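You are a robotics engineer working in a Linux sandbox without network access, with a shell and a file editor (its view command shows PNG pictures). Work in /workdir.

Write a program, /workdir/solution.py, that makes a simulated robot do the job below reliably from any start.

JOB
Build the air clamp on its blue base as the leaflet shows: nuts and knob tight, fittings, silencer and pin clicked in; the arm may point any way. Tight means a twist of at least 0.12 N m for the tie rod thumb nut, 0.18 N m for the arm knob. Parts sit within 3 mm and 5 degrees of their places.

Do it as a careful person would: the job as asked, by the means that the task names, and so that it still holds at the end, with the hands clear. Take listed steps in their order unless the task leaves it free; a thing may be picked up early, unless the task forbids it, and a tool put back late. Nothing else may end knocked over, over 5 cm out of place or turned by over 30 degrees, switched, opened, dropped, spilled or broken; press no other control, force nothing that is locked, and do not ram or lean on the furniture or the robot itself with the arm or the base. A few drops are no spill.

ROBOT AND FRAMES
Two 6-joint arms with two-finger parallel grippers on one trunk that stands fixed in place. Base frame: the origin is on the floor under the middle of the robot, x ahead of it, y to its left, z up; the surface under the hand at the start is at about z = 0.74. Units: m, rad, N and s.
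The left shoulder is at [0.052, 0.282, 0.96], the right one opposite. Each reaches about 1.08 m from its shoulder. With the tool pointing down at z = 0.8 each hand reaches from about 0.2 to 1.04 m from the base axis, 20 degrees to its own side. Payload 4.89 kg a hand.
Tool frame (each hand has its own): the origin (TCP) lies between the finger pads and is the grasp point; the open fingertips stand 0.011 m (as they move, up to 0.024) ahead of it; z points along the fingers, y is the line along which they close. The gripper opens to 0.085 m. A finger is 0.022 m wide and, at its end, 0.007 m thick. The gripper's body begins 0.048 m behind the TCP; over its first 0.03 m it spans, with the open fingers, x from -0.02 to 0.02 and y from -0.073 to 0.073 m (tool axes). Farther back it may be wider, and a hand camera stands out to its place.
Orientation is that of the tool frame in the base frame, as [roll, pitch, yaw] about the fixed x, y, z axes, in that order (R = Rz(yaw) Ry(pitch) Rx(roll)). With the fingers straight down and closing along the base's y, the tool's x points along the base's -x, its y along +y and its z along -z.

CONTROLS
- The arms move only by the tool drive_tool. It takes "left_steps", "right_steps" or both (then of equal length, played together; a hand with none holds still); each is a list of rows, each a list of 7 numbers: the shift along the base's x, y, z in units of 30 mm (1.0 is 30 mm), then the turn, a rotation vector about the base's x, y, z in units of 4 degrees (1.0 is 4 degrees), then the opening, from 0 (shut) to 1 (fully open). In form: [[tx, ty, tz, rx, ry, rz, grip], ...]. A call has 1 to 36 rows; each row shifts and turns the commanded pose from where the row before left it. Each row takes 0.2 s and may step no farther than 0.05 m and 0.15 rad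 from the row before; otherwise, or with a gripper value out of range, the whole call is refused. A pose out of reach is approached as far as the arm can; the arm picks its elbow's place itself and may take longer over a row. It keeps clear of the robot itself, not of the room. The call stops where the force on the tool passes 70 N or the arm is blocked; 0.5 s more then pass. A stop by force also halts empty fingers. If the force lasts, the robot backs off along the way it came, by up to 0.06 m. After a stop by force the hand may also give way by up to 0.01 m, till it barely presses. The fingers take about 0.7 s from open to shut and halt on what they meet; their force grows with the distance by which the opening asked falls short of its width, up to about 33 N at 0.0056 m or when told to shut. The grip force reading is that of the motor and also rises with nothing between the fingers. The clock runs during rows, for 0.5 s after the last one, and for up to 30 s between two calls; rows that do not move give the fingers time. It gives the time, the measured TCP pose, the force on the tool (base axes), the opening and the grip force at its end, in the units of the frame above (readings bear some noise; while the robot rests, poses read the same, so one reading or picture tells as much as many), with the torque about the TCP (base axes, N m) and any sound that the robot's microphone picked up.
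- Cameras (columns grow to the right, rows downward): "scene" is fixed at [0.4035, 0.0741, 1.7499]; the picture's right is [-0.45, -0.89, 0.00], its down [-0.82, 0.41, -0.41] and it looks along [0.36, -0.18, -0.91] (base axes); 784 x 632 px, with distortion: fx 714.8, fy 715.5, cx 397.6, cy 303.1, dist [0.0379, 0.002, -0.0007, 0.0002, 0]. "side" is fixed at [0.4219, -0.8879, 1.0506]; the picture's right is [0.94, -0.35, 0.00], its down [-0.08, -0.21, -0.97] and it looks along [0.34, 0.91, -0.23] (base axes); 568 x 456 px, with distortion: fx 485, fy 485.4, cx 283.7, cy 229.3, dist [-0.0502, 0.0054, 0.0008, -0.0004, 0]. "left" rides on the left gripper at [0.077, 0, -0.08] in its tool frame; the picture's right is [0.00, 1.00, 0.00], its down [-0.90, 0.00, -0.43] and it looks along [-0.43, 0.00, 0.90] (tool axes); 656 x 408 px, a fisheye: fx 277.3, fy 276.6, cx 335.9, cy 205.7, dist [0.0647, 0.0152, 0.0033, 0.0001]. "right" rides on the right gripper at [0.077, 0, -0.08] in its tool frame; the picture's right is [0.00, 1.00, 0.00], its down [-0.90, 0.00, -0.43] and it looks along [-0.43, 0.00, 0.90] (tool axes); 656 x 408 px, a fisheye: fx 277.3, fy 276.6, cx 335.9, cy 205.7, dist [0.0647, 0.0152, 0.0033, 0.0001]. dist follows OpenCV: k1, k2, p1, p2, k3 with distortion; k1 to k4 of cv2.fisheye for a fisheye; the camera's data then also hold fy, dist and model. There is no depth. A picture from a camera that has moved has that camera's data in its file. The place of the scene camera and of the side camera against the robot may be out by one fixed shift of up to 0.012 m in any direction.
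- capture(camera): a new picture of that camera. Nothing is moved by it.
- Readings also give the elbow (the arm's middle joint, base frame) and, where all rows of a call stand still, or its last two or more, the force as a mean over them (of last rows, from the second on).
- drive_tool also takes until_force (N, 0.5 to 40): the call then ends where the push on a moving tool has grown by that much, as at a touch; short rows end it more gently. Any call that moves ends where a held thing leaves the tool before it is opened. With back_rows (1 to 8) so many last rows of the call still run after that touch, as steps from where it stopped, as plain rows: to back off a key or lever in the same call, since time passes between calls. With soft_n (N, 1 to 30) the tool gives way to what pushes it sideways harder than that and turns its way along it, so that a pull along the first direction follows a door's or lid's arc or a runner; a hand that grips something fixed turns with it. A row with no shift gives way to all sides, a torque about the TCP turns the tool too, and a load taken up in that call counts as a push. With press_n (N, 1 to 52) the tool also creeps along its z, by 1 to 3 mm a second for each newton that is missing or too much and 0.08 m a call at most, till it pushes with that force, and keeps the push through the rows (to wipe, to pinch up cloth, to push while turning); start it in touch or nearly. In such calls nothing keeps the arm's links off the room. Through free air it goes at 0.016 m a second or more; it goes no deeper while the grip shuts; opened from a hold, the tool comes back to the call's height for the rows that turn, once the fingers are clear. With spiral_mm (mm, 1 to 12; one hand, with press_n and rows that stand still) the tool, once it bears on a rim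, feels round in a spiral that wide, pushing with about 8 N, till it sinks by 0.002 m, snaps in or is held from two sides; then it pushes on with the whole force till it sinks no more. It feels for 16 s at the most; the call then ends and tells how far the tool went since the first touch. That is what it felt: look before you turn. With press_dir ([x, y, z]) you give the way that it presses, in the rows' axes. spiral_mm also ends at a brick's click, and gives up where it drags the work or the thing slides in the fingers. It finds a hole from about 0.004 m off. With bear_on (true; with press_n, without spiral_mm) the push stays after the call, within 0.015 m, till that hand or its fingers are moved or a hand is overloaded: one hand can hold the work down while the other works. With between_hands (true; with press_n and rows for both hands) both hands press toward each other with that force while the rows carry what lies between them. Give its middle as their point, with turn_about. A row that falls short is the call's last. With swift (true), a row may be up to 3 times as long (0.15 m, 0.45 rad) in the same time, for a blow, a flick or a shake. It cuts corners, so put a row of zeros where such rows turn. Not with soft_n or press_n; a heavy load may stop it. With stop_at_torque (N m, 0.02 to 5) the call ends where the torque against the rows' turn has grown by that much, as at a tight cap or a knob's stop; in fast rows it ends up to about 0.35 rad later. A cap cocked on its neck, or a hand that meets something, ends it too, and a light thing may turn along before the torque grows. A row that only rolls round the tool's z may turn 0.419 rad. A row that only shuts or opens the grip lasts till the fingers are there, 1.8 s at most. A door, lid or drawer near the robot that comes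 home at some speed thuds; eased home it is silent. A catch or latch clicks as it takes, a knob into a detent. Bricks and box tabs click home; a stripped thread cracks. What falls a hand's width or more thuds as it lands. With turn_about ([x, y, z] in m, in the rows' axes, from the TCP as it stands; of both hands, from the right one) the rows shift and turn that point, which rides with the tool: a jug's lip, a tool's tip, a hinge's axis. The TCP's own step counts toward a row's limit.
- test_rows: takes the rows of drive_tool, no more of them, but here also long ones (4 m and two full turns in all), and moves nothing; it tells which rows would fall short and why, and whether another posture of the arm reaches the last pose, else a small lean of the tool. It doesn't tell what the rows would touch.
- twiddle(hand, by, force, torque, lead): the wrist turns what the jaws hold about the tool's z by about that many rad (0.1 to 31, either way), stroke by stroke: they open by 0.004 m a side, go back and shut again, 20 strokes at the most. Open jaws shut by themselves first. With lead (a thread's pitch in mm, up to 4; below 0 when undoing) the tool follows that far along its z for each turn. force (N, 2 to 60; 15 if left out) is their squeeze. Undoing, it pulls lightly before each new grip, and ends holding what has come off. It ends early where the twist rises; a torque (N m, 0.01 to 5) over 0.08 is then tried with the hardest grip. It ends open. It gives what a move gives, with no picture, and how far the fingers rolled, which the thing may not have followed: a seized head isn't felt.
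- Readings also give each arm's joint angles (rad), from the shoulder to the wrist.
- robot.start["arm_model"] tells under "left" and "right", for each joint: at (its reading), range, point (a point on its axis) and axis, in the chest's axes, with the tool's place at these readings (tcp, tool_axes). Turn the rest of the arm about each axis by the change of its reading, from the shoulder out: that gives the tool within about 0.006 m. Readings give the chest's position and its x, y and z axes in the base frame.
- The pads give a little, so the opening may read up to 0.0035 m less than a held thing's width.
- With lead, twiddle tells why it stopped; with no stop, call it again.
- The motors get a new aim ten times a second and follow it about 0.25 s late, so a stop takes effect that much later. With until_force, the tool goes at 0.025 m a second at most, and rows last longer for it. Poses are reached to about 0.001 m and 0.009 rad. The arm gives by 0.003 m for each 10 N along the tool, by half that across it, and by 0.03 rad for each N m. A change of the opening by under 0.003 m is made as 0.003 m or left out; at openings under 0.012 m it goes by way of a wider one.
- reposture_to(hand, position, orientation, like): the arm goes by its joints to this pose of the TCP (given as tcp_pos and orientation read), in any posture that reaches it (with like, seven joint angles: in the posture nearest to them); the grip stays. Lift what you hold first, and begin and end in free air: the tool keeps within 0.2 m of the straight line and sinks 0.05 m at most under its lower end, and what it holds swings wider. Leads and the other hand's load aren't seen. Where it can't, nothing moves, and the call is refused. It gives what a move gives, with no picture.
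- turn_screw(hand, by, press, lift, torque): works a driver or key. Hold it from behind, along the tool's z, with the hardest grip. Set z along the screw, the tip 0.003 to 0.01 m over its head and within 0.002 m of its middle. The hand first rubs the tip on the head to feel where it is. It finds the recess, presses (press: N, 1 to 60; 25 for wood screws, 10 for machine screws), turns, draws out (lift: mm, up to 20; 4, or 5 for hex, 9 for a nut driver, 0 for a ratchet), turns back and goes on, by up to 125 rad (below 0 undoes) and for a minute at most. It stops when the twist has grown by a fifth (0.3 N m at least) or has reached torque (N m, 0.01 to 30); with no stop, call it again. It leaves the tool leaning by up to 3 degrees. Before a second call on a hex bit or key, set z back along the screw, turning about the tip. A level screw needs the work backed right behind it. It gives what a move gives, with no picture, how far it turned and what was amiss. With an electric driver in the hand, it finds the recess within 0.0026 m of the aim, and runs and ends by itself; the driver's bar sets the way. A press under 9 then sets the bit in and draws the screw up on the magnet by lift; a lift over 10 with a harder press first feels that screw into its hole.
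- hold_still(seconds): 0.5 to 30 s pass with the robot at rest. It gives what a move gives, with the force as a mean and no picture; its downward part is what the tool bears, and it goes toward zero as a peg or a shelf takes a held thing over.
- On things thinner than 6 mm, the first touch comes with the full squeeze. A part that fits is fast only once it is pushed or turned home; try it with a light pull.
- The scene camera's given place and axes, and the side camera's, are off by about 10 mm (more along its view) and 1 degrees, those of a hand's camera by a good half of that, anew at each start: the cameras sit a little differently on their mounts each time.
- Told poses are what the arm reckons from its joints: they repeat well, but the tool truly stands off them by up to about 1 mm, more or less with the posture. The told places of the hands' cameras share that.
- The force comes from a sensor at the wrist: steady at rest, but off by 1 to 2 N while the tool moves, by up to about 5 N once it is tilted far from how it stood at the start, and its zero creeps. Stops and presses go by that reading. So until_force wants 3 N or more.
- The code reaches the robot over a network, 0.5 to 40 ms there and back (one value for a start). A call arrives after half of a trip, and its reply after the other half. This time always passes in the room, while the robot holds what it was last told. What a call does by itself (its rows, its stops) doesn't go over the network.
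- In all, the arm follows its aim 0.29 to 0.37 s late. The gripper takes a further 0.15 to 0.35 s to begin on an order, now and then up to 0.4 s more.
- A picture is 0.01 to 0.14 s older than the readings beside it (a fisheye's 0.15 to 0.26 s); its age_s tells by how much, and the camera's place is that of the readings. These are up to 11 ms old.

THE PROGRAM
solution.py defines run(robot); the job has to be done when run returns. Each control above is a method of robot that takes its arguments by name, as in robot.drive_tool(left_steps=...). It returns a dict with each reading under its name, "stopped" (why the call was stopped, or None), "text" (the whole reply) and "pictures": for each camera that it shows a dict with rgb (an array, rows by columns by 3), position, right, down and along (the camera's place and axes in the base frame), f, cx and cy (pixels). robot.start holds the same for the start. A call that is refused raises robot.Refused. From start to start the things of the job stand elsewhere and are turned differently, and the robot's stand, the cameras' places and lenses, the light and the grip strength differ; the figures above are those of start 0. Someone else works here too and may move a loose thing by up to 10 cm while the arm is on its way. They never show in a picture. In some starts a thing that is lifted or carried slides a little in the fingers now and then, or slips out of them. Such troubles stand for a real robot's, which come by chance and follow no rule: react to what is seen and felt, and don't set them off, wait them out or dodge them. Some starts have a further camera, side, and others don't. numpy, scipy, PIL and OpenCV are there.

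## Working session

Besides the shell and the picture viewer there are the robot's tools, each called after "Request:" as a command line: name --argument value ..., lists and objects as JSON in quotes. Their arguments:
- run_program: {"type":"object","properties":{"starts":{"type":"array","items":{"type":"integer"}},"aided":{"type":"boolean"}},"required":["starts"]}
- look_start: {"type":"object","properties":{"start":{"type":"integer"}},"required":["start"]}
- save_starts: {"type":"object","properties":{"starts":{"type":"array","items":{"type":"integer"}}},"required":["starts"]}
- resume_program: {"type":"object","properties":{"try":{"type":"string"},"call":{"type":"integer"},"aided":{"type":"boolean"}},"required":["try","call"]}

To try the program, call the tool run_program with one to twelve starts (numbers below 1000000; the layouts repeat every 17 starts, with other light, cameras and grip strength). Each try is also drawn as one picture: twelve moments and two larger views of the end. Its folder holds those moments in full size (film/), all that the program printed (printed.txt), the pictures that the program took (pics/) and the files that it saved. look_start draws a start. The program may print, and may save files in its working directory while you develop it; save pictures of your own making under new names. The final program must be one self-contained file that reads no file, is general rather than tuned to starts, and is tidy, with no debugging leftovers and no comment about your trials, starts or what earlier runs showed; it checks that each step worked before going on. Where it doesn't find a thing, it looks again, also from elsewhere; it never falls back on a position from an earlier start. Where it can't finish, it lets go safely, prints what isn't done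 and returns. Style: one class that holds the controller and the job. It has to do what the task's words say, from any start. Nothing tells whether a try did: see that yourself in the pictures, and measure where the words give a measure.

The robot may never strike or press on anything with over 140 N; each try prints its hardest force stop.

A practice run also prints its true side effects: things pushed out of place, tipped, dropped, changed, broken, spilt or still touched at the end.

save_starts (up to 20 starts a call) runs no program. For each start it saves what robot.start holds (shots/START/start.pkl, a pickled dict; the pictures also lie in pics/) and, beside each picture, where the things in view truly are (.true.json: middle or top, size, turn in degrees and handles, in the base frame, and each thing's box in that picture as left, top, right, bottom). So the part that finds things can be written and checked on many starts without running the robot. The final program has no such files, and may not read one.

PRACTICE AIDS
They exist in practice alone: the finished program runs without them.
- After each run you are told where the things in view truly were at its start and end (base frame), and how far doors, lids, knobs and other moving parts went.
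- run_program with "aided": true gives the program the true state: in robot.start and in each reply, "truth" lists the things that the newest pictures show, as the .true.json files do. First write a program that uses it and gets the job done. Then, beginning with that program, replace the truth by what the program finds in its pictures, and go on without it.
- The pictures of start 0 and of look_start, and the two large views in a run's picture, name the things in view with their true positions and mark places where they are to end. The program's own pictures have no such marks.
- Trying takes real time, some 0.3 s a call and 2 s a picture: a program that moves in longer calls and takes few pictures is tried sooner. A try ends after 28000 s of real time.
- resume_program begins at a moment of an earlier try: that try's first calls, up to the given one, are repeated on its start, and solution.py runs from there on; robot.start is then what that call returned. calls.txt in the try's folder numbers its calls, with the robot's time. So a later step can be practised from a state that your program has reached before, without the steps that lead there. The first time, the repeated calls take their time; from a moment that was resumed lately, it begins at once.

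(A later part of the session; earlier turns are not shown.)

```bash
cd /workdir && ls && wc -l src/parts/*.py && cat src/parts/a_model.py src/parts/b_init.py
```

```text
ba.pkl
cal_all.pkl
cal_l0.pkl
cal_r0.pkl
devbase.py
devfull.py
dims.pkl
dv.py
ed.py
efit.py
fake.py
fallen.pkl
kin.py
lg.sh
lib.py
mk.py
mon.sh
mont.py
pics
rect.py
runs
shots
solution.py
src
start0
t1.py
t2.py
t3.py
t4.py
t5.py
t6.py
t7.py
t8.py
u1.py
u2.py
u3.py
u4.py
u5.py
u6.py
u7.py
u8.py
u9.py
v
w1.py
x1.py
x10.py
x2.py
x3.py
x4.py
x5.py
x6.py
x7.py
x8.py
x9.py
y1.py
y2.py
y3.py
y4.py
y5.py
y6.py
  476 src/parts/a_model.py
  160 src/parts/b_init.py
  158 src/parts/c_vision.py
  172 src/parts/d_find.py
  100 src/parts/e_plan.py
  622 src/parts/f_job.py
 1688 total
"""Builds the air clamp on its blue base with two arms.

The parts are found in the hand cameras' pictures by fitting solid models to edges and colours. Each
part is gripped, carried and lowered under force guard, and checked in its place before the next one.
Lengths are in m, except in the models' definitions (mm). A hand's pose is [x, y, z, yaw, tilt]: the
fingers lean by tilt degrees from straight down toward the heading yaw, and close on a level line.
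"""
import contextlib
import itertools
from types import SimpleNamespace

import cv2
import numpy as np
from scipy.ndimage import gaussian_filter1d
from scipy.optimize import least_squares
from scipy.spatial.distance import cdist
from scipy.spatial.transform import Rotation

MM = 0.001
TABLE = 0.74
UP = np.array([0.0, 0.0, 1.0])
SIDE = {'left': 1, 'right': -1}
FULL_OPENING = 0.085
MOST_STRETCH = 0.807
MOST_ROLL = 172
GIVE = 0.0003
TRIES = 7
CAMERA_PLACE = np.array([0.077, 0.0, -0.0795])
CAMERA_AXES = Rotation.from_euler('xyz', [-25.5, 0, 90], degrees=True).as_matrix()

# Colours as logarithms against the table's: (red - green, blue - green, brightness) and their spreads.
COLOURS = {
    'blue': ((-0.55, 0.47, -0.65), (0.25, 0.16, 0.55)),
    'azure': ((-0.25, 0.28, -0.55), (0.15, 0.14, 0.55)),
    'green': ((-0.5, -0.38, -0.33), (0.17, 0.14, 0.45)),
    'yellow': ((0.16, -1.1, -0.2), (0.12, 0.38, 0.45)),
    'red': ((0.7, -0.07, -0.7), (0.3, 0.11, 0.6)),
    'brass': ((0.135, -0.44, -0.55), (0.09, 0.18, 0.55)),
    'orange': ((0.29, -0.43, -0.45), (0.12, 0.2, 0.45)),
    'black': ((0.01, -0.01, -1.15), (0.09, 0.09, 0.42)),
    'hole': ((0.0, 0.0, -1.6), (0.2, 0.2, 0.9)),
    'white': ((0.03, -0.04, 0.33), (0.06, 0.06, 0.21)),
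    'grey': ((-0.01, -0.04, -0.25), (0.06, 0.07, 0.45)),
}


def turn(degrees, axis=UP):
    return cv2.Rodrigues(np.radians(degrees) * np.asarray(axis, float))[0]


def block(colour, z0, z1, half_x, half_y, at=(0, 0), bore=0, holes=(), squares=()):
    """An upright box with a central bore and further holes (x, y, half width)."""
    return SimpleNamespace(colour=colour, z0=z0, z1=z1, half=(half_x, half_y), radii=None, at=at,
                           bore=bore, holes=holes, squares=squares)


def disc(colour, z0, z1, radius, at=(0, 0), bore=0, top_radius=None):
    """An upright cylinder or cone with a central bore."""
    radii = radius, top_radius or radius
    return SimpleNamespace(colour=colour, z0=z0, z1=z1, half=(min(radii),) * 2, radii=radii, at=at, bore=bore,
                           holes=(), squares=())


def spread(low, high, step, most=99):
    """The middles of equal pieces of about this step between low and high."""
    count = int(np.clip(round((high - low) / step), 1, most))
    return low + (np.arange(count) + 0.5) * (high - low) / count


def circle(x, y, z, radius, step=2.5):
    """Points and tangents along a level circle."""
    angle = spread(0, 2 * np.pi, min(step / radius, 0.7), 36)
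    cos, sin = np.cos(angle), np.sin(angle)
    return np.c_[x + radius * cos, y + radius * sin, z + 0 * cos, -sin, cos, 0 * cos]


def line(start, end, step=3.0, most=20):
    """Points and tangents along a straight line."""
    start, way = np.array(start, float), np.subtract(end, start)
    length = np.linalg.norm(way)
    along = spread(0, length, step, most)[:, None] / length
    return np.hstack([start + along * way, np.tile(way / length, (len(along), 1))])


def corners(x, y, half_x, half_y):
    return [(x + i * half_x, y + j * half_y) for i, j in ((-1, -1), (1, -1), (1, 1), (-1, 1))]


def rectangle(x, y, z, half_x, half_y):
    ends = corners(x, y, half_x, half_y)
    return np.vstack([line((*a, z), (*b, z)) for a, b in zip(ends, ends[1:] + ends[:1])])


def solid_edges(solid):
    (x, y), levels = solid.at, (solid.z0, solid.z1)
    if solid.radii:
        edges = [circle(x, y, z, radius) for z, radius in zip(levels, solid.radii)]
    else:
        edges = [rectangle(x, y, z, *solid.half) for z in levels]
        edges += [line((*at, solid.z0), (*at, solid.z1)) for at in corners(x, y, *solid.half)]
    for z in levels:
        edges += [circle(u, v, z, radius) for u, v, radius in [*solid.holes, (x, y, solid.bore)] if radius]
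        edges += [rectangle(u, v, z, half, half) for u, v, half in solid.squares]
    return np.vstack(edges)


def solid_skin(solid, step):
    """Points spread over a solid's faces, clear of its edges and holes."""
    (x, y), (half_x, half_y) = solid.at, solid.half
    heights = spread(solid.z0, solid.z1, step)
    if solid.radii:
        widths = np.interp(heights, (solid.z0, solid.z1), solid.radii)
        sides = np.vstack([circle(x, y, z, radius, step) for z, radius in zip(heights, widths)])
        ends = np.vstack([circle(x, y, z, radius, step) for z, outer in zip((solid.z0, solid.z1), solid.radii)
                          for radius in spread(solid.bore, outer, step)])
        return np.vstack([sides, ends])[:, :3]
    xs, ys = x + spread(-half_x, half_x, step), y + spread(-half_y, half_y, step)
    ends = np.array(list(itertools.product(xs, ys, (solid.z0, solid.z1))))
    for u, v, radius in [*solid.holes, *solid.squares, (x, y, solid.bore)]:
        ends = ends[np.hypot(ends[:, 0] - u, ends[:, 1] - v) > 1.15 * radius]
    return np.vstack([ends, list(itertools.product((x - half_x, x + half_x), ys, heights)),
                      list(itertools.product(xs, (y - half_y, y + half_y), heights))])


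def solid_table(solids):
    """One row per solid: middle, half sizes, outer radius and bore radius."""
    return MM * np.array([[*s.at, (s.z0 + s.z1) / 2, *s.half, (s.z1 - s.z0) / 2,
                           s.half[0] if s.radii else 1e3, s.bore] for s in solids])


def model(*solids, period=0, step=4.0):
    """A thing's shape about the middle of its foot. It looks the same after a turn by period degrees (0: round).

    The cloud covers all of it, the skin what has a known colour. Fallen over, it is tipped by lying degrees.
    """
    edges = np.vstack([solid_edges(solid) for solid in solids if solid.colour != 'mirror']) * ([MM] * 3 + [1] * 3)
    skins = [MM * solid_skin(solid, step) for solid in solids]
    skin = np.vstack(skins)
    colours = np.concatenate([[solid.colour] * len(points) for solid, points in zip(solids, skins)])
    cloud = np.vstack([skin] + [MM * solid_edges(solid)[:, :3] for solid in solids])
    coloured = np.flatnonzero(np.isin(colours, list(COLOURS)))
    coloured = coloured[np.linspace(0, len(coloured) - 1, min(len(coloured), 150)).astype(int)]
    lying = min(range(60, 121), key=lambda tip: ((skin.mean(0) - cloud) @ turn(tip, (0, 1, 0))[2]).max())
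    return SimpleNamespace(solids=solids, table=solid_table(solids), edges=edges, skin=skin[coloured],
                           colours=colours[coloured], cloud=cloud, period=period, height=cloud[:, 2].max(),
                           radius=np.hypot(cloud[:, 0], cloud[:, 1]).max(), middle=skin[coloured].mean(0) * UP,
                           lying=lying)


TIE_RODS = corners(0, 0, 19, 36)
PORTS = [(-51, 0), (-51, 34), (-51, -34)]
ROD_HOLES = [(x, y, 3.25) for x, y in TIE_RODS]
MODELS = {
    'base': model(block('mirror', 0, 10, 59, 64, at=(-15, 0)),
                  block('blue', 10, 25.8, 45.5, 46, at=(-18.7, 0), holes=[(x, y, 4.1) for x, y in PORTS]),
                  disc('steel', 26, 32, 6.2), *[disc('mirror', 26, 111, 3, at=at) for at in TIE_RODS], period=360),
    'gasket': model(block('green', 0, 3, 27, 45.9, bore=20.2, holes=ROD_HOLES), period=180),
    'barrel': model(block('grey', 0, 50, 27, 45.9, bore=19.8, holes=ROD_HOLES), period=180),
    'head': model(block('blue', 0, 17.8, 26.9, 45.9, bore=10.2, holes=ROD_HOLES), period=180),
    'buffer ring': model(disc('yellow', 0, 7.7, 13.8, bore=7.35)),
    'piston ring': model(disc('red', 0, 7.7, 17.9, bore=7.45)),
    'wiper': model(disc('black', 0, 7.4, 11.9, bore=7.3)),
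    'bush': model(disc('brass', 0, 17, 9.8, bore=7.3), disc('brass', 17, 23.7, 14, bore=7.3)),
    'piston rod': model(disc('brass', 0, 13.7, 19.3), disc('steel', 14, 94, 6.9),
                        disc('mirror', 94, 106.5, 5.5), disc('steel', 106.5, 119, 3.9)),
    'nut': model(disc('grey', 0, 21.8, 7.75, bore=3.05)),
    'knob': model(disc('black', 0, 5.7, 8.6, bore=4.1), disc('black', 5.7, 17.7, 13.3, bore=4.1)),
    'arm': model(block('red', 0, 13.8, 42.8, 10.85, holes=[(32, 0, 4.15)], squares=[(-29, 0, 4.65)]),
                 block('label', 13.4, 14.15, 13.3, 6.3, at=(4.3, 0)), period=360),
    'pin': model(disc('steel', 0, 25, 4), disc('white', 25, 41, 8)),
    'fitting': model(disc('steel', 0, 9, 3.9), disc('steel', 9, 25.2, 7.5), disc('azure', 25.2, 30.5, 6.7, bore=2.6)),
    'silencer': model(disc('steel', 0, 9, 3.9), disc('orange', 9, 21, 6.9), disc('orange', 21, 37, 6.9, top_radius=4.4)),
    'gasket rack': model(block('black', 0, 4, 78, 34), *[block('black', 4, 13.5, 78, 4, at=(0, y)) for y in (-30, 30)],
                         period=180, step=6),
    'fitting rack': model(block('black', 0, 30, 78, 14), block('mirror', 0, 7, 98, 10), period=180, step=6),
    'leaflet': model(block('white', -2, 0, 148, 210, at=(148, 0)), block('mirror', -120, -2, 148, 220, at=(148, 0)),
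                     period=360, step=14),
}

# What gives a thing away from above: a colour at a height, between two radii (mm).
SIGNS = {
    'base': ('blue', 26, 0, 55), 'leaflet': ('white', 60, 0, 60), 'gasket': ('green', 3, 20, 40),
    'head': ('blue', 18, 10, 40), 'arm': ('red', 14, 14, 44), 'buffer ring': ('yellow', 8, 7, 14),
    'piston ring': ('red', 8, 7, 18), 'silencer': ('orange', 28, 0, 6), 'fitting': ('azure', 30, 0, 7),
    'piston rod': ('brass', 14, 7, 19), 'bush': ('brass', 24, 7, 14), 'barrel': ('hole', 50, 0, 19),
    'knob': ('black', 18, 0, 13), 'wiper': ('black', 7, 0, 12), 'pin': ('white', 41, 0, 8),
    'nut': ('hole', 22, 0, 3),
}
PUSH_FITS = ('pin', 'fitting', 'silencer')
ONE_WAY_UP = ('bush', 'knob', 'arm', 'piston rod', *PUSH_FITS)
ROUGHLY_MODELLED = ('piston rod', 'knob', 'gasket rack', 'fitting rack', 'leaflet', *PUSH_FITS)
LEAFLET_LEAN = 57
RACK_TOP = TABLE + 14 * MM
RACK_HOLES = TABLE + 21 * MM
WORK_AREA = np.array([[0.5, -0.68], [1.16, 0.62]])
STAGING_AREA = np.array([[0.62, -0.4], [0.81, 0.35]])

# The loose parts in the order in which they are looked for, with the level that they stand at.
FEET = {'gasket': RACK_TOP, 'silencer': RACK_HOLES, 'fitting': RACK_HOLES, **dict.fromkeys(
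    ('head', 'arm', 'buffer ring', 'piston ring', 'piston rod', 'bush', 'barrel', 'knob', 'wiper', 'pin', 'nut'), TABLE)}

# Views of a spot: the hand's yaw against its arm's bearing, its tilt, and the camera's height over the spot.
RING = ((-150, -25, 0.235), (-95, -5, 0.215), (-50, 15, 0.195), (0, 25, 0.175), (0, 0, 0.215), (50, 15, 0.195),
        (95, -5, 0.215), (150, -25, 0.235))
GLANCES = ((0, 0, 0.2), (60, 5, 0.2), (-60, 5, 0.2))


def grip(width, low, top, yaw=0, aside=0):
    """Where the fingers take a part: its width there, the heights of the fingertips and of the face's top,
    the hand's yaw against the part, and the offset of the fingers' middle along their closing line."""
    return SimpleNamespace(width=width * MM, span=width * MM, low=low * MM, top=top * MM, yaw=yaw, aside=aside * MM)


def askew(hold):
    """The grip turned off square, which spans more. That serves to fetch a part out of a tight place."""
    spans = {slant: hold.width / np.cos(np.radians(slant)) + 0.022 * np.tan(np.radians(abs(slant)))
             for slant in (-12, 12, -25, 25, -45, 45)}
    return [SimpleNamespace(**{**vars(hold), 'yaw': hold.yaw + slant, 'span': span})
            for slant, span in spans.items() if span < 0.072]


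GRIPS = {
    'buffer ring': [grip(27.8, 1.2, 8)], 'piston ring': [grip(35.8, 1.2, 8)], 'wiper': [grip(23.8, 1.2, 7.5)],
    'gasket': [grip(54, -5, 3, 90)], 'head': [grip(54, 2, 18, 90)],
    'barrel': [grip(54, 24, 50, 90), grip(29.4, 32, 50, 0, 31.2), grip(29.4, 32, 50, 0, -31.2)],
    'piston rod': [grip(14, 68, 94)], 'bush': [grip(28, 17.2, 24)], 'nut': [grip(15.7, 11, 22)],
    'knob': [grip(27.4, 6.5, 18)], 'arm': [grip(21.8, 2, 14), grip(21.8, 2, 14, 180)],
    'pin': [grip(16, 27, 41)], 'fitting': [grip(15, 12, 25)], 'silencer': [grip(13.8, 11.5, 21)],
}
SQUARE_GRIP = grip(8.8, 96, 106.5)
SPARE_OPENING = 0.013
TILTS = (0, 3, 5, 7, 10, 14, 18, 22, 26, 30, 34, 38, 42, 46, -5, -10, -16, -22, -28, -34, -40, -46, -52, -58)

# Threads: their lead and the twist (N m) that they are tightened with. A stroke ends at this angle of the last joint.
THREADS = {'nut': (1 * MM, 0.27), 'knob': (1.25 * MM, 0.36)}
STROKE_END = 155
STROKES = 7

# Where the pin is tried round the place that its hole is thought to be at.
PECKS = MM * np.vstack([np.zeros(3)] + [circle(0, 0, 0, radius, 0.85)[:, :3] for radius in (0.9, 1.8)])


def step(kind, seat, top, at=(0, 0), fall=0, finish=None, state='built'):
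    """One part's way in, as heights of its foot over the table (mm): where it rests and where it first meets
    what guides it; and how far it may slide down by itself."""
    return SimpleNamespace(kind=kind, at=MM * np.r_[at, seat], top=(top - seat) * MM, fall=fall * MM, finish=finish,
                           state=state)


STEPS = [
    step('buffer ring', 26, 111, fall=2), step('gasket', 26, 111, fall=50), step('barrel', 29, 111, fall=20),
    step('piston rod', 34, 111, fall=5, state='inside'), step('piston ring', 48, 154, fall=48, state='inside'),
    step('buffer ring', 56, 154, fall=40, state='inside'), step('gasket', 79, 154, fall=20),
    step('head', 82, 154, fall=10), step('bush', 84, 154, fall=10), step('wiper', 108, 154, fall=8),
    *[step('nut', 106, 111, at=at, finish='screw') for at in TIE_RODS],
    step('arm', 128, 154, fall=3), step('knob', 149, 154, finish='screw'),
    step('silencer', 18, 26, at=PORTS[0], finish='click'),
    *[step('fitting', 18, 26, at=at, finish='click') for at in PORTS[1:]],
    step('pin', 118, 142, finish='click'),
]


def wrap(degrees, period=360):
    return (degrees + period / 2) % period - period / 2


def thing(kind, place, axes=np.eye(3), state='loose'):
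    """A thing in the scene. It counts as still there while a picture bears it out by at least its proof."""
    return SimpleNamespace(kind=kind, model=MODELS[kind], place=np.array(place, float), axes=np.array(axes),
                           state=state, proof=1.0, moved=False)


def resting(kind, spot, axes):
< truncated lines 342-409 >
...ents of a thing's edges and of its round solids' rims as seen from the eye."""
    local = (eye - item.place) @ item.axes / MM
    edges = [item.model.edges]
    for solid in item.model.solids:
        x, y = local[:2] - solid.at
        if solid.radii and solid.colour != 'mirror' and np.hypot(x, y) > 2 * solid.radii[0]:
            for side in (-1, 1):
                angle = np.arctan2(y, x) + side * np.arccos(solid.radii[0] / np.hypot(x, y))
                ends = [(solid.at[0] + radius * np.cos(angle), solid.at[1] + radius * np.sin(angle), z)
                        for radius, z in zip(solid.radii, (solid.z0, solid.z1))]
                edges.append(line(*ends, most=12) * ([MM] * 3 + [1] * 3))
    edges = np.vstack(edges)
    return edges[:, :3] @ item.axes.T + item.place, edges[:, 3:] @ item.axes.T


def tool_axes(pose):
    (cos_y, cos_t), (sin_y, sin_t) = np.cos(np.radians(pose[3:5])), np.sin(np.radians(pose[3:5]))
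    return np.array([[-cos_y * cos_t, -sin_y, cos_y * sin_t], [-sin_y * cos_t, cos_y, sin_y * sin_t],
                     [-sin_t, 0, -cos_t]])


def posture(hand, pose):
    """The arm at a pose: its stretch from the shoulder, its bearing, its last joint's angle, and its links."""
    side, (_, closing, fingers) = SIDE[hand], tool_axes(pose).T
    shoulder, wrist = np.array([0.06, 0.42 * side, 0.96]), pose[:3] - 0.242 * fingers
    x, y = (wrist - shoulder)[:2]
    bearing = np.arctan2(y, x) + side * np.arcsin(0.1333 / max(np.hypot(x, y), 0.14))
    ahead, across = np.array([[np.cos(bearing), np.sin(bearing), 0], [-np.sin(bearing), np.cos(bearing), 0]])
    link = ahead * -fingers[2] + UP * (fingers @ ahead)
    link /= np.linalg.norm(link)
    knuckle = wrist - 0.0997 * link
    forearm = knuckle + side * 0.1333 * across
    stretch = np.linalg.norm(forearm - shoulder)
    out, part = (forearm - shoulder) / stretch, (0.425 ** 2 - 0.392 ** 2 + stretch ** 2) / (2 * stretch)
    elbow = shoulder + part * out + np.sqrt(max(0.425 ** 2 - part ** 2, 0)) * (UP * (out @ ahead) - ahead * out[2])
    turned = pose[3] - np.degrees(bearing)
    roll = np.degrees(np.arctan2(-link @ closing, -link @ tool_axes(pose)[:, 0]))
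    return SimpleNamespace(stretch=stretch, ahead=ahead, bearing=np.degrees(bearing), roll=turned + wrap(roll - turned),
                           joints=np.array([elbow, forearm, knuckle, wrist]))


def within_reach(hand, pose):
    arm = posture(hand, pose)
    return 0.3 < arm.stretch <= MOST_STRETCH + MM and abs(arm.roll) < MOST_ROLL


def drawn_in(hand, pose):
    """The pose, drawn toward the shoulder as far as the arm's length demands."""
    pose = np.array(pose, float)
    for _ in range(8):
        arm = posture(hand, pose)
        if arm.stretch <= MOST_STRETCH + MM:
            break
        pose[:3] -= arm.ahead * (arm.stretch - MOST_STRETCH)
    return pose


def unwound(hand, pose):
    """The pose with the one of its equal yaws that the last joint reaches."""
    pose = np.array(pose, float)
    pose[3] -= 360 * round(posture(hand, pose).roll / 360)
    return pose


def reachable(hand, poses, rise):
    """Those of some poses that the arm reaches, also when raised by rise; each with its cost, best first."""
    options = []
    for pose in (unwound(hand, pose) for pose in poses):
        if within_reach(hand, raised(pose, rise)) and within_reach(hand, pose):
            arm = posture(hand, raised(pose, rise))
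            options.append((0.6 * (arm.roll / 120) ** 2 + 15 * max(arm.stretch - 0.78, 0), pose))
    return sorted(options, key=lambda option: option[0])


def grip_pose(hold, item, yaw, tilt):
    """The hand's pose for a grip, reckoned from the fingertips' lowest corner. On a standing part, that goes
    the nearer to the part's axis the more the hand tilts, so that the pads still bear on a flat part."""
    pose = np.r_[item.place, yaw, tilt]
    axes, lean = tool_axes(pose), np.radians(abs(tilt))
    sign, ends = 1 if tilt >= 0 else -1, item.place + np.outer((hold.low, hold.top), item.axes[:, 2])
    if lies(item):
        corner = ends.mean(0) + 4 * MM * axes[:, 2] + sign * 11 * MM * axes[:, 0]
        corner[2] = max(corner[2], points_of(item)[:, 2].min() + 0.7 * MM)
    else:
        face = hold.top - hold.low
        back = np.clip(0.17 * face / max(np.tan(lean), 1e-6), min(face, 2 * MM), 11 * MM * np.cos(lean))
        corner = ends.mean(0) - sign * back * turn(yaw)[:, 0] + hold.aside * axes[:, 1]
        corner[2] = max(ends[:, 2].min(), TABLE + np.clip(hold.low, -1.2 * MM, 0.7 * MM))
    pose[:3] = corner - sign * 11 * MM * axes[:, 0] - fingertip(hold.width) * axes[:, 2]
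    return pose


def grip_poses(hand, item, hold, tilt, rise):
    yaws = heading(item) + hold.yaw + np.arange(0, 360, item.model.period or (180 if lies(item) else 15))
    return reachable(hand, [grip_pose(hold, item, yaw, tilt) for yaw in yaws], rise)


def resting_tilt(item, pose):
    """The hand's tilt for setting down a part that it holds from this pose, and how poor the outcome is.

    Best is to stand the part up; next best is to lay it on its side, from where a second grip can do that.
    """
    tilts = np.arange(-60, 45)
    axis = item.axes[:, 2] @ tool_axes(pose)
    tips = np.degrees(np.arccos(np.clip([tool_axes(np.r_[pose[:4], tilt])[2] @ axis for tilt in tilts], -1, 1)))
    misses = np.min([tips, abs(tips - item.model.lying) + 10, 200 - tips], axis=0)
    return tilts[misses.argmin()], misses.min()


def between(start, end, step, angle, eased=False):
    """Poses from after start up to end, no more than a step and an angle apart."""
    way = end - start
    count = max(np.linalg.norm(way[:3]) / step, np.linalg.norm(way[3:]) / angle)
    shares = np.linspace(0, 1, int(np.ceil(count * (1.5 if eased else 1))) + 1)[1:]
    return list(start + np.outer(shares ** 2 * (3 - 2 * shares) if eased else shares, way))


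def raised(pose, rise):
    return pose + np.array([0, 0, rise, 0, 0])


def colour_match(tones, colour, shaded=False):
    """How well table-relative tones fit a colour, from 0 to 1. In deep shade it is darker and paler."""
    middle, width = np.float32(COLOURS[colour])
    if shaded:
        middle, width = middle * (0.8, 0.8, 1) - (0, 0, 0.8), width * (1, 1.3, 2)
    return np.exp(-0.5 * (((tones - middle) / width) ** 2).sum(-1))


def sample(image, pixels):
    """The image's values at the nearest pixels."""
    columns = np.clip(np.rint(pixels[..., 0]).astype(np.intp), 0, image.shape[1] - 1)
    rows = np.clip(np.rint(pixels[..., 1]).astype(np.intp), 0, image.shape[0] - 1)
    return image.reshape(-1, *image.shape[2:]).take(rows * image.shape[1] + columns, axis=0)


class ClampBuilder:
    """The controller of both arms and the job. A step that fails raises RuntimeError with its reason."""

    def __init__(self, robot):
        self.robot = robot
        self.readings = robot.start
        self.asked = {hand: FULL_OPENING for hand in SIDE}
        self.errors = {hand: np.zeros((3, 3)) for hand in SIDE}
        self.grey = {hand: np.full(3, 128.0) for hand in SIDE}
        self.things = []
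        self.lost = []
        self.base = None
        self.held = None
        self.placed = None
        self.snapped = False
        self.tried = []
        self.at_work = None
        self.done = 0
        self.aims = {hand: SimpleNamespace(place=self.tool(hand)[0], axes=self.tool(hand)[1], landings=1)
                     for hand in SIDE}

    # ---------------------------------------------------------------- moving

    def tool(self, hand):
        """The tool's measured place and axes."""
        return (self.readings[hand + '_tcp_pos'] + self.errors[hand][2],
                Rotation.from_euler('xyz', self.readings[hand + '_orientation']).as_matrix())

    def pose(self, hand):
        (place, axes), joints = self.tool(hand), self.readings[hand + '_joint angles']
        about = SIDE[hand] * np.degrees(joints[6] - joints[0])
        yaw = about + wrap(np.degrees(np.arctan2(-axes[0, 1], axes[1, 1])) - about)
        return np.r_[place, yaw, np.degrees(np.arctan2(-axes[2, 0], -axes[2, 2]))]

    def opening(self, hand):
        return self.readings[hand + '_opening']

    def wind(self, hand):
        """The last joint's angle, counted like the yaw."""
        return SIDE[hand] * np.degrees(self.readings[hand + '_joint angles'][6])

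    def play(self, hand, rows, **options):
        """Runs rows of a shift (m) and a turn (degrees). Tells whether they ran to the end."""
        aim = self.aims[hand]
        for row in rows:
            aim.place, aim.axes = aim.place + row[:3], turn(1, row[3:]) @ aim.axes
        rows = [np.r_[row[:3] / 0.03, row[3:] / 4, self.asked[hand] / FULL_OPENING].tolist() for row in rows]
        for first in range(0, len(rows), 36):
            try:
                self.readings = self.robot.drive_tool(**{hand + '_steps': rows[first:first + 36]}, **options)
            except self.robot.Refused as refusal:
                self.reckon_aim(hand)
                raise RuntimeError(f'a move was refused ({refusal})')
            self.snapped |= 'snap' in self.readings.get('heard', '')
            if self.readings['stopped']:
                break
        if self.readings['stopped'] or 'press_n' in options:
            self.reckon_aim(hand)
        self.track_held()
        return not self.readings['stopped']

    def drive(self, hand, poses, rest=0, **options):
        """Takes a hand through poses, a row each, then rests some rows. Tells whether it ran to the end."""
        aim, rows = self.aims[hand], []
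        place, axes = aim.place + self.errors[hand][2], aim.axes
        for pose in poses:
            shift, twist = pose[:3] - place, Rotation.from_matrix(tool_axes(pose) @ axes.T).as_rotvec(degrees=True)
            count = 1 + int(max(np.linalg.norm(shift) / 0.049, np.linalg.norm(twist) / 8.4))
            rows += [np.r_[shift, twist] / count] * count
            place, axes = pose[:3], tool_axes(pose)
        arrived = self.play(hand, rows + [np.zeros(6)] * rest, **options)
        if arrived and poses:
            self.reckon_aim(hand, aim.landings)
        return arrived

    def roll(self, hand, wind, pace=23.5, sink=0.0, **options):
        """Sinks a little, then rolls the tool about its own axis until the last joint stands at this angle."""
        angle = self.wind(hand) - wind
        count = 1 + int(abs(angle) / pace)
        rows = [np.r_[0, 0, 0, self.aims[hand].axes[:, 2] * angle / count]] * count
        return self.play(hand, [np.r_[-sink * UP, 0, 0, 0], *rows] if sink else rows, **options)

    def reckon_aim(self, hand, landings=0):
        """Rows count from the commanded pose, which is not told. The arm lands scattered round it, so it is
        reckoned as a running mean over the landings, begun anew after a stop or a push."""
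        aim, (place, axes) = self.aims[hand], self.tool(hand)
        shift, twist = place - self.errors[hand][2] - aim.place, Rotation.from_matrix(axes @ aim.axes.T).as_rotvec()
        self.note('aim', landings, shift * 1000, twist * 57.3)
        aim.landings = min(landings + 1, 5) if np.linalg.norm(shift) < 2 * MM and np.linalg.norm(twist) < 0.02 else 1
        aim.place, aim.axes = aim.place + shift / aim.landings, cv2.Rodrigues(twist / aim.landings)[0] @ aim.axes

    def track_held(self):
        """Keeps the held part's pose up to date, and notices when it has left the fingers."""
        if self.held:
            item, (place, axes) = self.held.item, self.tool(self.held.hand)
            item.place, item.axes = place + axes @ self.held.offset, axes @ self.held.axes
            if self.opening(self.held.hand) < self.held.width - 3 * MM or 'left the tool' in self.readings['text']:
                self.held = None
                self.lose(item)
                raise RuntimeError(f'the {item.kind} slipped out of the fingers')

    def set_fingers(self, hand, opening):
        self.asked[hand] = min(opening, FULL_OPENING)
        self.play(hand, [np.zeros(6)] * 2)

    def feel(self, hand, goal, force):
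        """Moves slowly toward the goal, but stops at a touch. Tells whether it got there."""
        return self.drive(hand, between(self.pose(hand), goal, 4.5 * MM, 2), until_force=force)

    def press(self, hand, force, **options):
        """Pushes straight down with a force, then eases off. Tells whether a spiral found its way into something."""
        free = self.readings[hand + '_ft_force'][2]
        self.play(hand, [np.zeros(6)] * 8, press_n=force, press_dir=[0, 0, -1], **options)
        caught, push = 'two sides' in (self.readings['stopped'] or ''), self.readings[hand + '_ft_force'][2] - free
        self.note('press', force, options, push, self.readings.get('heard'), caught)
        self.aims[hand].place[2] -= max(push, 0) * GIVE
        self.drive(hand, [self.pose(hand)], rest=1)
        return caught

    def travel(self, hand, goal, opening=None):
        """Takes a hand through free air to the goal. The other arm goes to its side first."""
        if self.at_work not in (hand, None):
            self.park(self.at_work)
        self.at_work = hand
        self.follow(hand, self.route(hand, goal, opening), opening)

    def follow(self, hand, stations, opening=None):
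        pace, poses = 0.03 if self.held else 0.042, []
        for start, end in zip(stations, stations[1:]):
            poses += [drawn_in(hand, pose) for pose in between(start, end, pace, 7, eased=True)]
        self.asked[hand] = self.asked[hand] if opening is None else min(opening, FULL_OPENING)
        for way in (poses, stations[-1:]):
            if not self.drive(hand, way, rest=2):
                break
            if np.linalg.norm((self.pose(hand) - stations[-1])[:3]) < 3 * MM:
                return
        raise RuntimeError(f'the {hand} hand was held up on its way')

    def park(self, hand):
        self.follow(hand, self.route(hand, np.array([0.5, 0.58 * SIDE[hand], 1.0, 0, 0])))
        if self.at_work == hand:
            self.at_work = None

    def clear_above(self, hand, pose, *openings):
        """The first pose from this one upward that is in reach and well clear of all things."""
        cloud, pose = self.obstacles(), drawn_in(hand, pose)
        while pose[2] < 1.1 and min(self.clearance(hand, pose, width, cloud) for width in openings) < 0.012:
            pose = drawn_in(hand, raised(pose, 0.01))
        return pose

    def withdraw(self, hand):
        """Lifts an open hand straight out from between the things."""
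        start = self.pose(hand)
        top = self.clear_above(hand, raised(start, 0.03), 0, self.opening(hand), FULL_OPENING)
        self.follow(hand, [start, np.r_[start[:2], top[2:]], top] if within_reach(hand, np.r_[start[:2], top[2:]])
                    else [start, drawn_in(hand, raised(start, 0.02)), top])

    def look(self, hand):
        return self.make_view(hand, self.robot.capture(camera=hand)['pictures'][hand], self.readings)
```

```bash
cd /workdir && cat src/parts/c_vision.py
```

```text
    # ---------------------------------------------------------------- pictures

    def make_view(self, hand, picture, readings):
        """Prepares a picture: the camera's told place, colours against the table's, and edge directions."""
        tool = Rotation.from_euler('xyz', readings[hand + '_orientation']).as_matrix()
        tcp = np.array(readings[hand + '_tcp_pos'])
        told = np.array([picture['right'], picture['down'], picture['along']]).T
        view = SimpleNamespace(
            hand=hand, lens=picture, tool=tool, tcp=tcp, gripper=gripper_table(readings[hand + '_opening']),
            told_axes=Rotation.from_matrix([told, tool @ CAMERA_AXES]).mean().as_matrix(),
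            told_eye=(np.array(picture['position']) + tcp + tool @ CAMERA_PLACE) / 2)
        smooth = cv2.GaussianBlur(picture['rgb'].astype(np.float32), (0, 0), 0.9)
        rows, columns = np.indices(smooth.shape[:2])
        view.usable = np.hypot((columns - picture['cx']) / picture['f'], (rows - picture['cy']) / picture['fy']) < 1.15
        view.usable[:4] = view.usable[-4:] = view.usable[:, :4] = view.usable[:, -4:] = False
        table = np.array(list(itertools.product(spread(0.6, 1.0, 0.015), spread(-0.55, 0.55, 0.015), [TABLE])))
        table = table[self.visible(view, table, ())]
        grey = np.median(sample(smooth, self.project(view, table)), axis=0) if len(table) > 30 else self.grey[hand]
        self.grey[hand] = view.grey = grey
        logs = np.log((smooth / grey + 0.06) / 1.06)
        view.tones = np.dstack([logs[..., 0] - logs[..., 1], logs[..., 2] - logs[..., 1], logs.mean(2)]).astype(np.float16)
        slope = (cv2.Sobel(logs, -1, 1, 0) + 1j * cv2.Sobel(logs, -1, 0, 1)) / 8
        doubled = (slope ** 2).mean(2) / ((abs(slope) ** 2).mean(2) + 0.025 ** 2)
        view.edges = np.dstack([doubled.real, doubled.imag]).astype(np.float16)
        return view

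    def camera(self, view):
        """The camera's place and axes, with the errors of its mount and of its arm taken out."""
        shift, twist, arm_error = self.errors[view.hand]
        return view.told_eye + view.told_axes @ shift + arm_error, view.told_axes @ cv2.Rodrigues(twist)[0]

    def project(self, view, points):
        eye, axes = self.camera(view)
        local, lens = (points - eye) @ axes, view.lens
        off_axis = np.hypot(local[..., 0], local[..., 1]) + 1e-12
        angle = np.arctan2(off_axis, local[..., 2])
        scale = angle * np.polyval([*lens['dist'][::-1], 1], angle * angle) / off_axis
        return local[..., :2] * scale[..., None] * (lens['f'], lens['fy']) + (lens['cx'], lens['cy'])

    def visible(self, view, points, things, own=None):
        """Which points lie in the picture, hidden neither by the fingers nor by these things."""
        eye = self.camera(view)[0]
        seen = sample(view.usable, self.project(view, points))
        seen[seen] = ~hidden(np.delete(view.gripper, 2, 0), (points[seen] - view.tcp) @ view.tool,
                             (eye - view.tcp) @ view.tool, 2.5 * MM)
        if own is not None:
            seen[seen] = ~hidden(own.model.table, (points[seen] - own.place) @ own.axes,
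                                 (eye - own.place) @ own.axes, -0.3 * MM)
        if not seen.any():
            return seen
        rays = points[seen] - eye
        rays /= np.linalg.norm(rays, axis=1, keepdims=True)
        for other in things:
            toward = other.place + other.axes[:, 2] * other.model.height / 2 - eye
            size = np.hypot(other.model.radius, other.model.height / 2)
            if other is not own and seen.any() and toward @ toward - max((rays @ toward).max(), 0) ** 2 < size ** 2:
                seen[seen] = ~hidden(other.model.table, (points[seen] - other.place) @ other.axes,
                                     (eye - other.place) @ other.axes, 0.7 * MM)
        return seen

    def seen_edges(self, view, item):
        """A thing's visible edge points, with their pixels and the edges' normals in the picture."""
        points, tangents = outline(item, self.camera(view)[0])
        seen = self.visible(view, points, self.things, item)
        points, tangents = points[seen], tangents[seen]
        pixels = self.project(view, points)
        along = self.project(view, points + 1e-4 * tangents) - pixels
        normals = np.c_[along[:, 1], -along[:, 0]] / (np.linalg.norm(along, axis=1, keepdims=True) + 1e-12)
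        return points, pixels, normals

    def pixel_slopes(self, view, points):
        """How far the points' pixels move for a shift along each axis: points by axes by 2."""
        return (self.project(view, points[:, None] + 1e-5 * np.eye(3)) - self.project(view, points)[:, None]) / 1e-5

    # ---------------------------------------------------------------- fitting models to pictures

    def scores(self, item, views, shifts=np.zeros((1, 3))):
        """How well edges and colours bear out the thing after each shift, and how many points tell."""
        edge_sum, colour_sum, edge_count, colour_count = 0.0, 0.0, 0, 0
        skin, colours = item.model.skin @ item.axes.T + item.place, item.model.colours
        for view in views:
            points, pixels, normals = self.seen_edges(view, item)
            moved = pixels[:, None] + shifts @ self.pixel_slopes(view, points)
            doubled = np.c_[normals[:, 0] ** 2 - normals[:, 1] ** 2, 2 * normals[:, 0] * normals[:, 1]]
            edge_sum += np.einsum('nj,nkj->k', doubled, sample(view.edges, moved))
            edge_count += len(points)
            seen = self.visible(view, skin, self.things, item)
            for colour in set(colours[seen]):
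                points = skin[seen & (colours == colour)]
                moved = self.project(view, points)[:, None] + shifts @ self.pixel_slopes(view, points)
                colour_sum += colour_match(sample(view.tones, moved), colour, item.state == 'inside').sum(0)
            colour_count += seen.sum()
        return edge_sum / max(edge_count, 1), colour_sum / max(colour_count, 1) + 0 * edge_sum, edge_count

    def search(self, item, views, reach, step, angles=(0,), rises=(0,)):
        """Moves the thing to the best of the level shifts within reach, the rises and the turns by these angles."""
        line_up = np.arange(-round(reach / step), round(reach / step) + 1) * step
        shifts = np.array(list(itertools.product(line_up, line_up, rises)))
        middle, results = middle_of(item), []
        for axes in [turn(angle) @ item.axes for angle in angles]:
            item.place, item.axes = middle - axes @ item.model.middle, axes
            edge, colour, _ = self.scores(item, views, shifts)
            results.append(((edge + colour).max(), item.place + shifts[(edge + colour).argmax()], axes))
        best, item.place, item.axes = max(results, key=lambda result: result[0])
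        return best

    @staticmethod
    def edge_offsets(view, pixels, normals, reach):
        """The offset along each normal to the edge in the picture, and whether there is one."""
        steps = np.arange(-reach - 2, reach + 2.01, 0.25)
        profile = 0
        for aside in (-0.7, 0, 0.7):
            grid = (pixels + aside * normals[:, ::-1] * (1, -1))[:, None] + normals[:, None] * steps[:, None]
            profile = profile + cv2.remap(view.lens['rgb'], grid.astype(np.float32), None, cv2.INTER_CUBIC) / 3
        slope = 4 * np.linalg.norm(gaussian_filter1d(profile * 128 / view.grey, 2.0, axis=1, order=1), axis=2)
        before, here, after = slope[:, 7:-9], slope[:, 8:-8], slope[:, 9:-7]
        rank = np.sqrt(here) * ((here >= before) & (here > after)) * np.exp(-0.5 * (steps[8:-8] / reach) ** 2)
        at = np.arange(len(pixels)), rank.argmax(1)
        between = 0.5 * (before[at] - after[at]) / np.minimum(before[at] - 2 * here[at] + after[at], -1e-6)
        return steps[8:-8][at[1]] + 0.25 * between.clip(-1, 1), (rank[at] > 0) & (here[at] > 5)

    def refine(self, items, views, freedom=(5, 5, 0, 0, 0, 5), reaches=(3, 2, 1.5, 1.5), calibrate=False):
        """Fits the things' poses to the edges; freedom is how far they may shift (mm) and turn (degrees).

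        With calibrate, the errors of the cameras' mounts and of the arms are fitted too.
        """
        freedom = np.maximum(freedom, 1e-4) * np.repeat([MM, np.pi / 180], 3)
        leeway = np.repeat([0.01, 0.02, 0.0003], 3) * (1 if calibrate else 1e-6)
        prior = np.r_[leeway, leeway, np.tile(freedom, len(items))] ** -2
        total = np.zeros(len(prior))
        for reach in reaches:
            slopes, offsets = [np.zeros((0, len(prior)))], [np.zeros(0)]
            for view, (index, item) in itertools.product(views, enumerate(items)):
                if np.linalg.norm(item.place - view.told_eye) > 0.5:
                    continue
                points, pixels, normals = self.seen_edges(view, item)
                if len(points) < 6:
                    continue
                offset, found = self.edge_offsets(view, pixels, normals, reach)
                points, (eye, axes) = points[found], self.camera(view)
                pull = np.einsum('nij,nj->ni', self.pixel_slopes(view, points), normals[found])
                rows, first = np.zeros((len(points), len(prior))), 9 * (view.hand == 'right')
                rows[:, first:first + 9] = -np.c_[pull @ axes, np.cross(points - eye, pull) @ axes, pull]
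                rows[:, 18 + 6 * index:24 + 6 * index] = np.c_[pull, np.cross(points - item.place, pull)]
                slopes.append(rows)
                offsets.append(offset[found])
            slopes, offsets, step = np.vstack(slopes), np.concatenate(offsets), np.zeros(len(prior))
            for scale in (1, 0.5, 0.3, 0.3):
                weighted = slopes.T / (1 + ((offsets - slopes @ step) / (scale * reach)) ** 2)
                step = np.linalg.solve(weighted @ slopes + np.diag(prior), weighted @ offsets - prior * total)
            total += step
            for item, change in zip(items, step[18:].reshape(-1, 6)):
                item.place, item.axes = item.place + change[:3], cv2.Rodrigues(change[3:])[0] @ item.axes
            if calibrate:
                for hand, change in zip(SIDE, step[:18].reshape(2, 3, 3)):
                    self.errors[hand] += change
```

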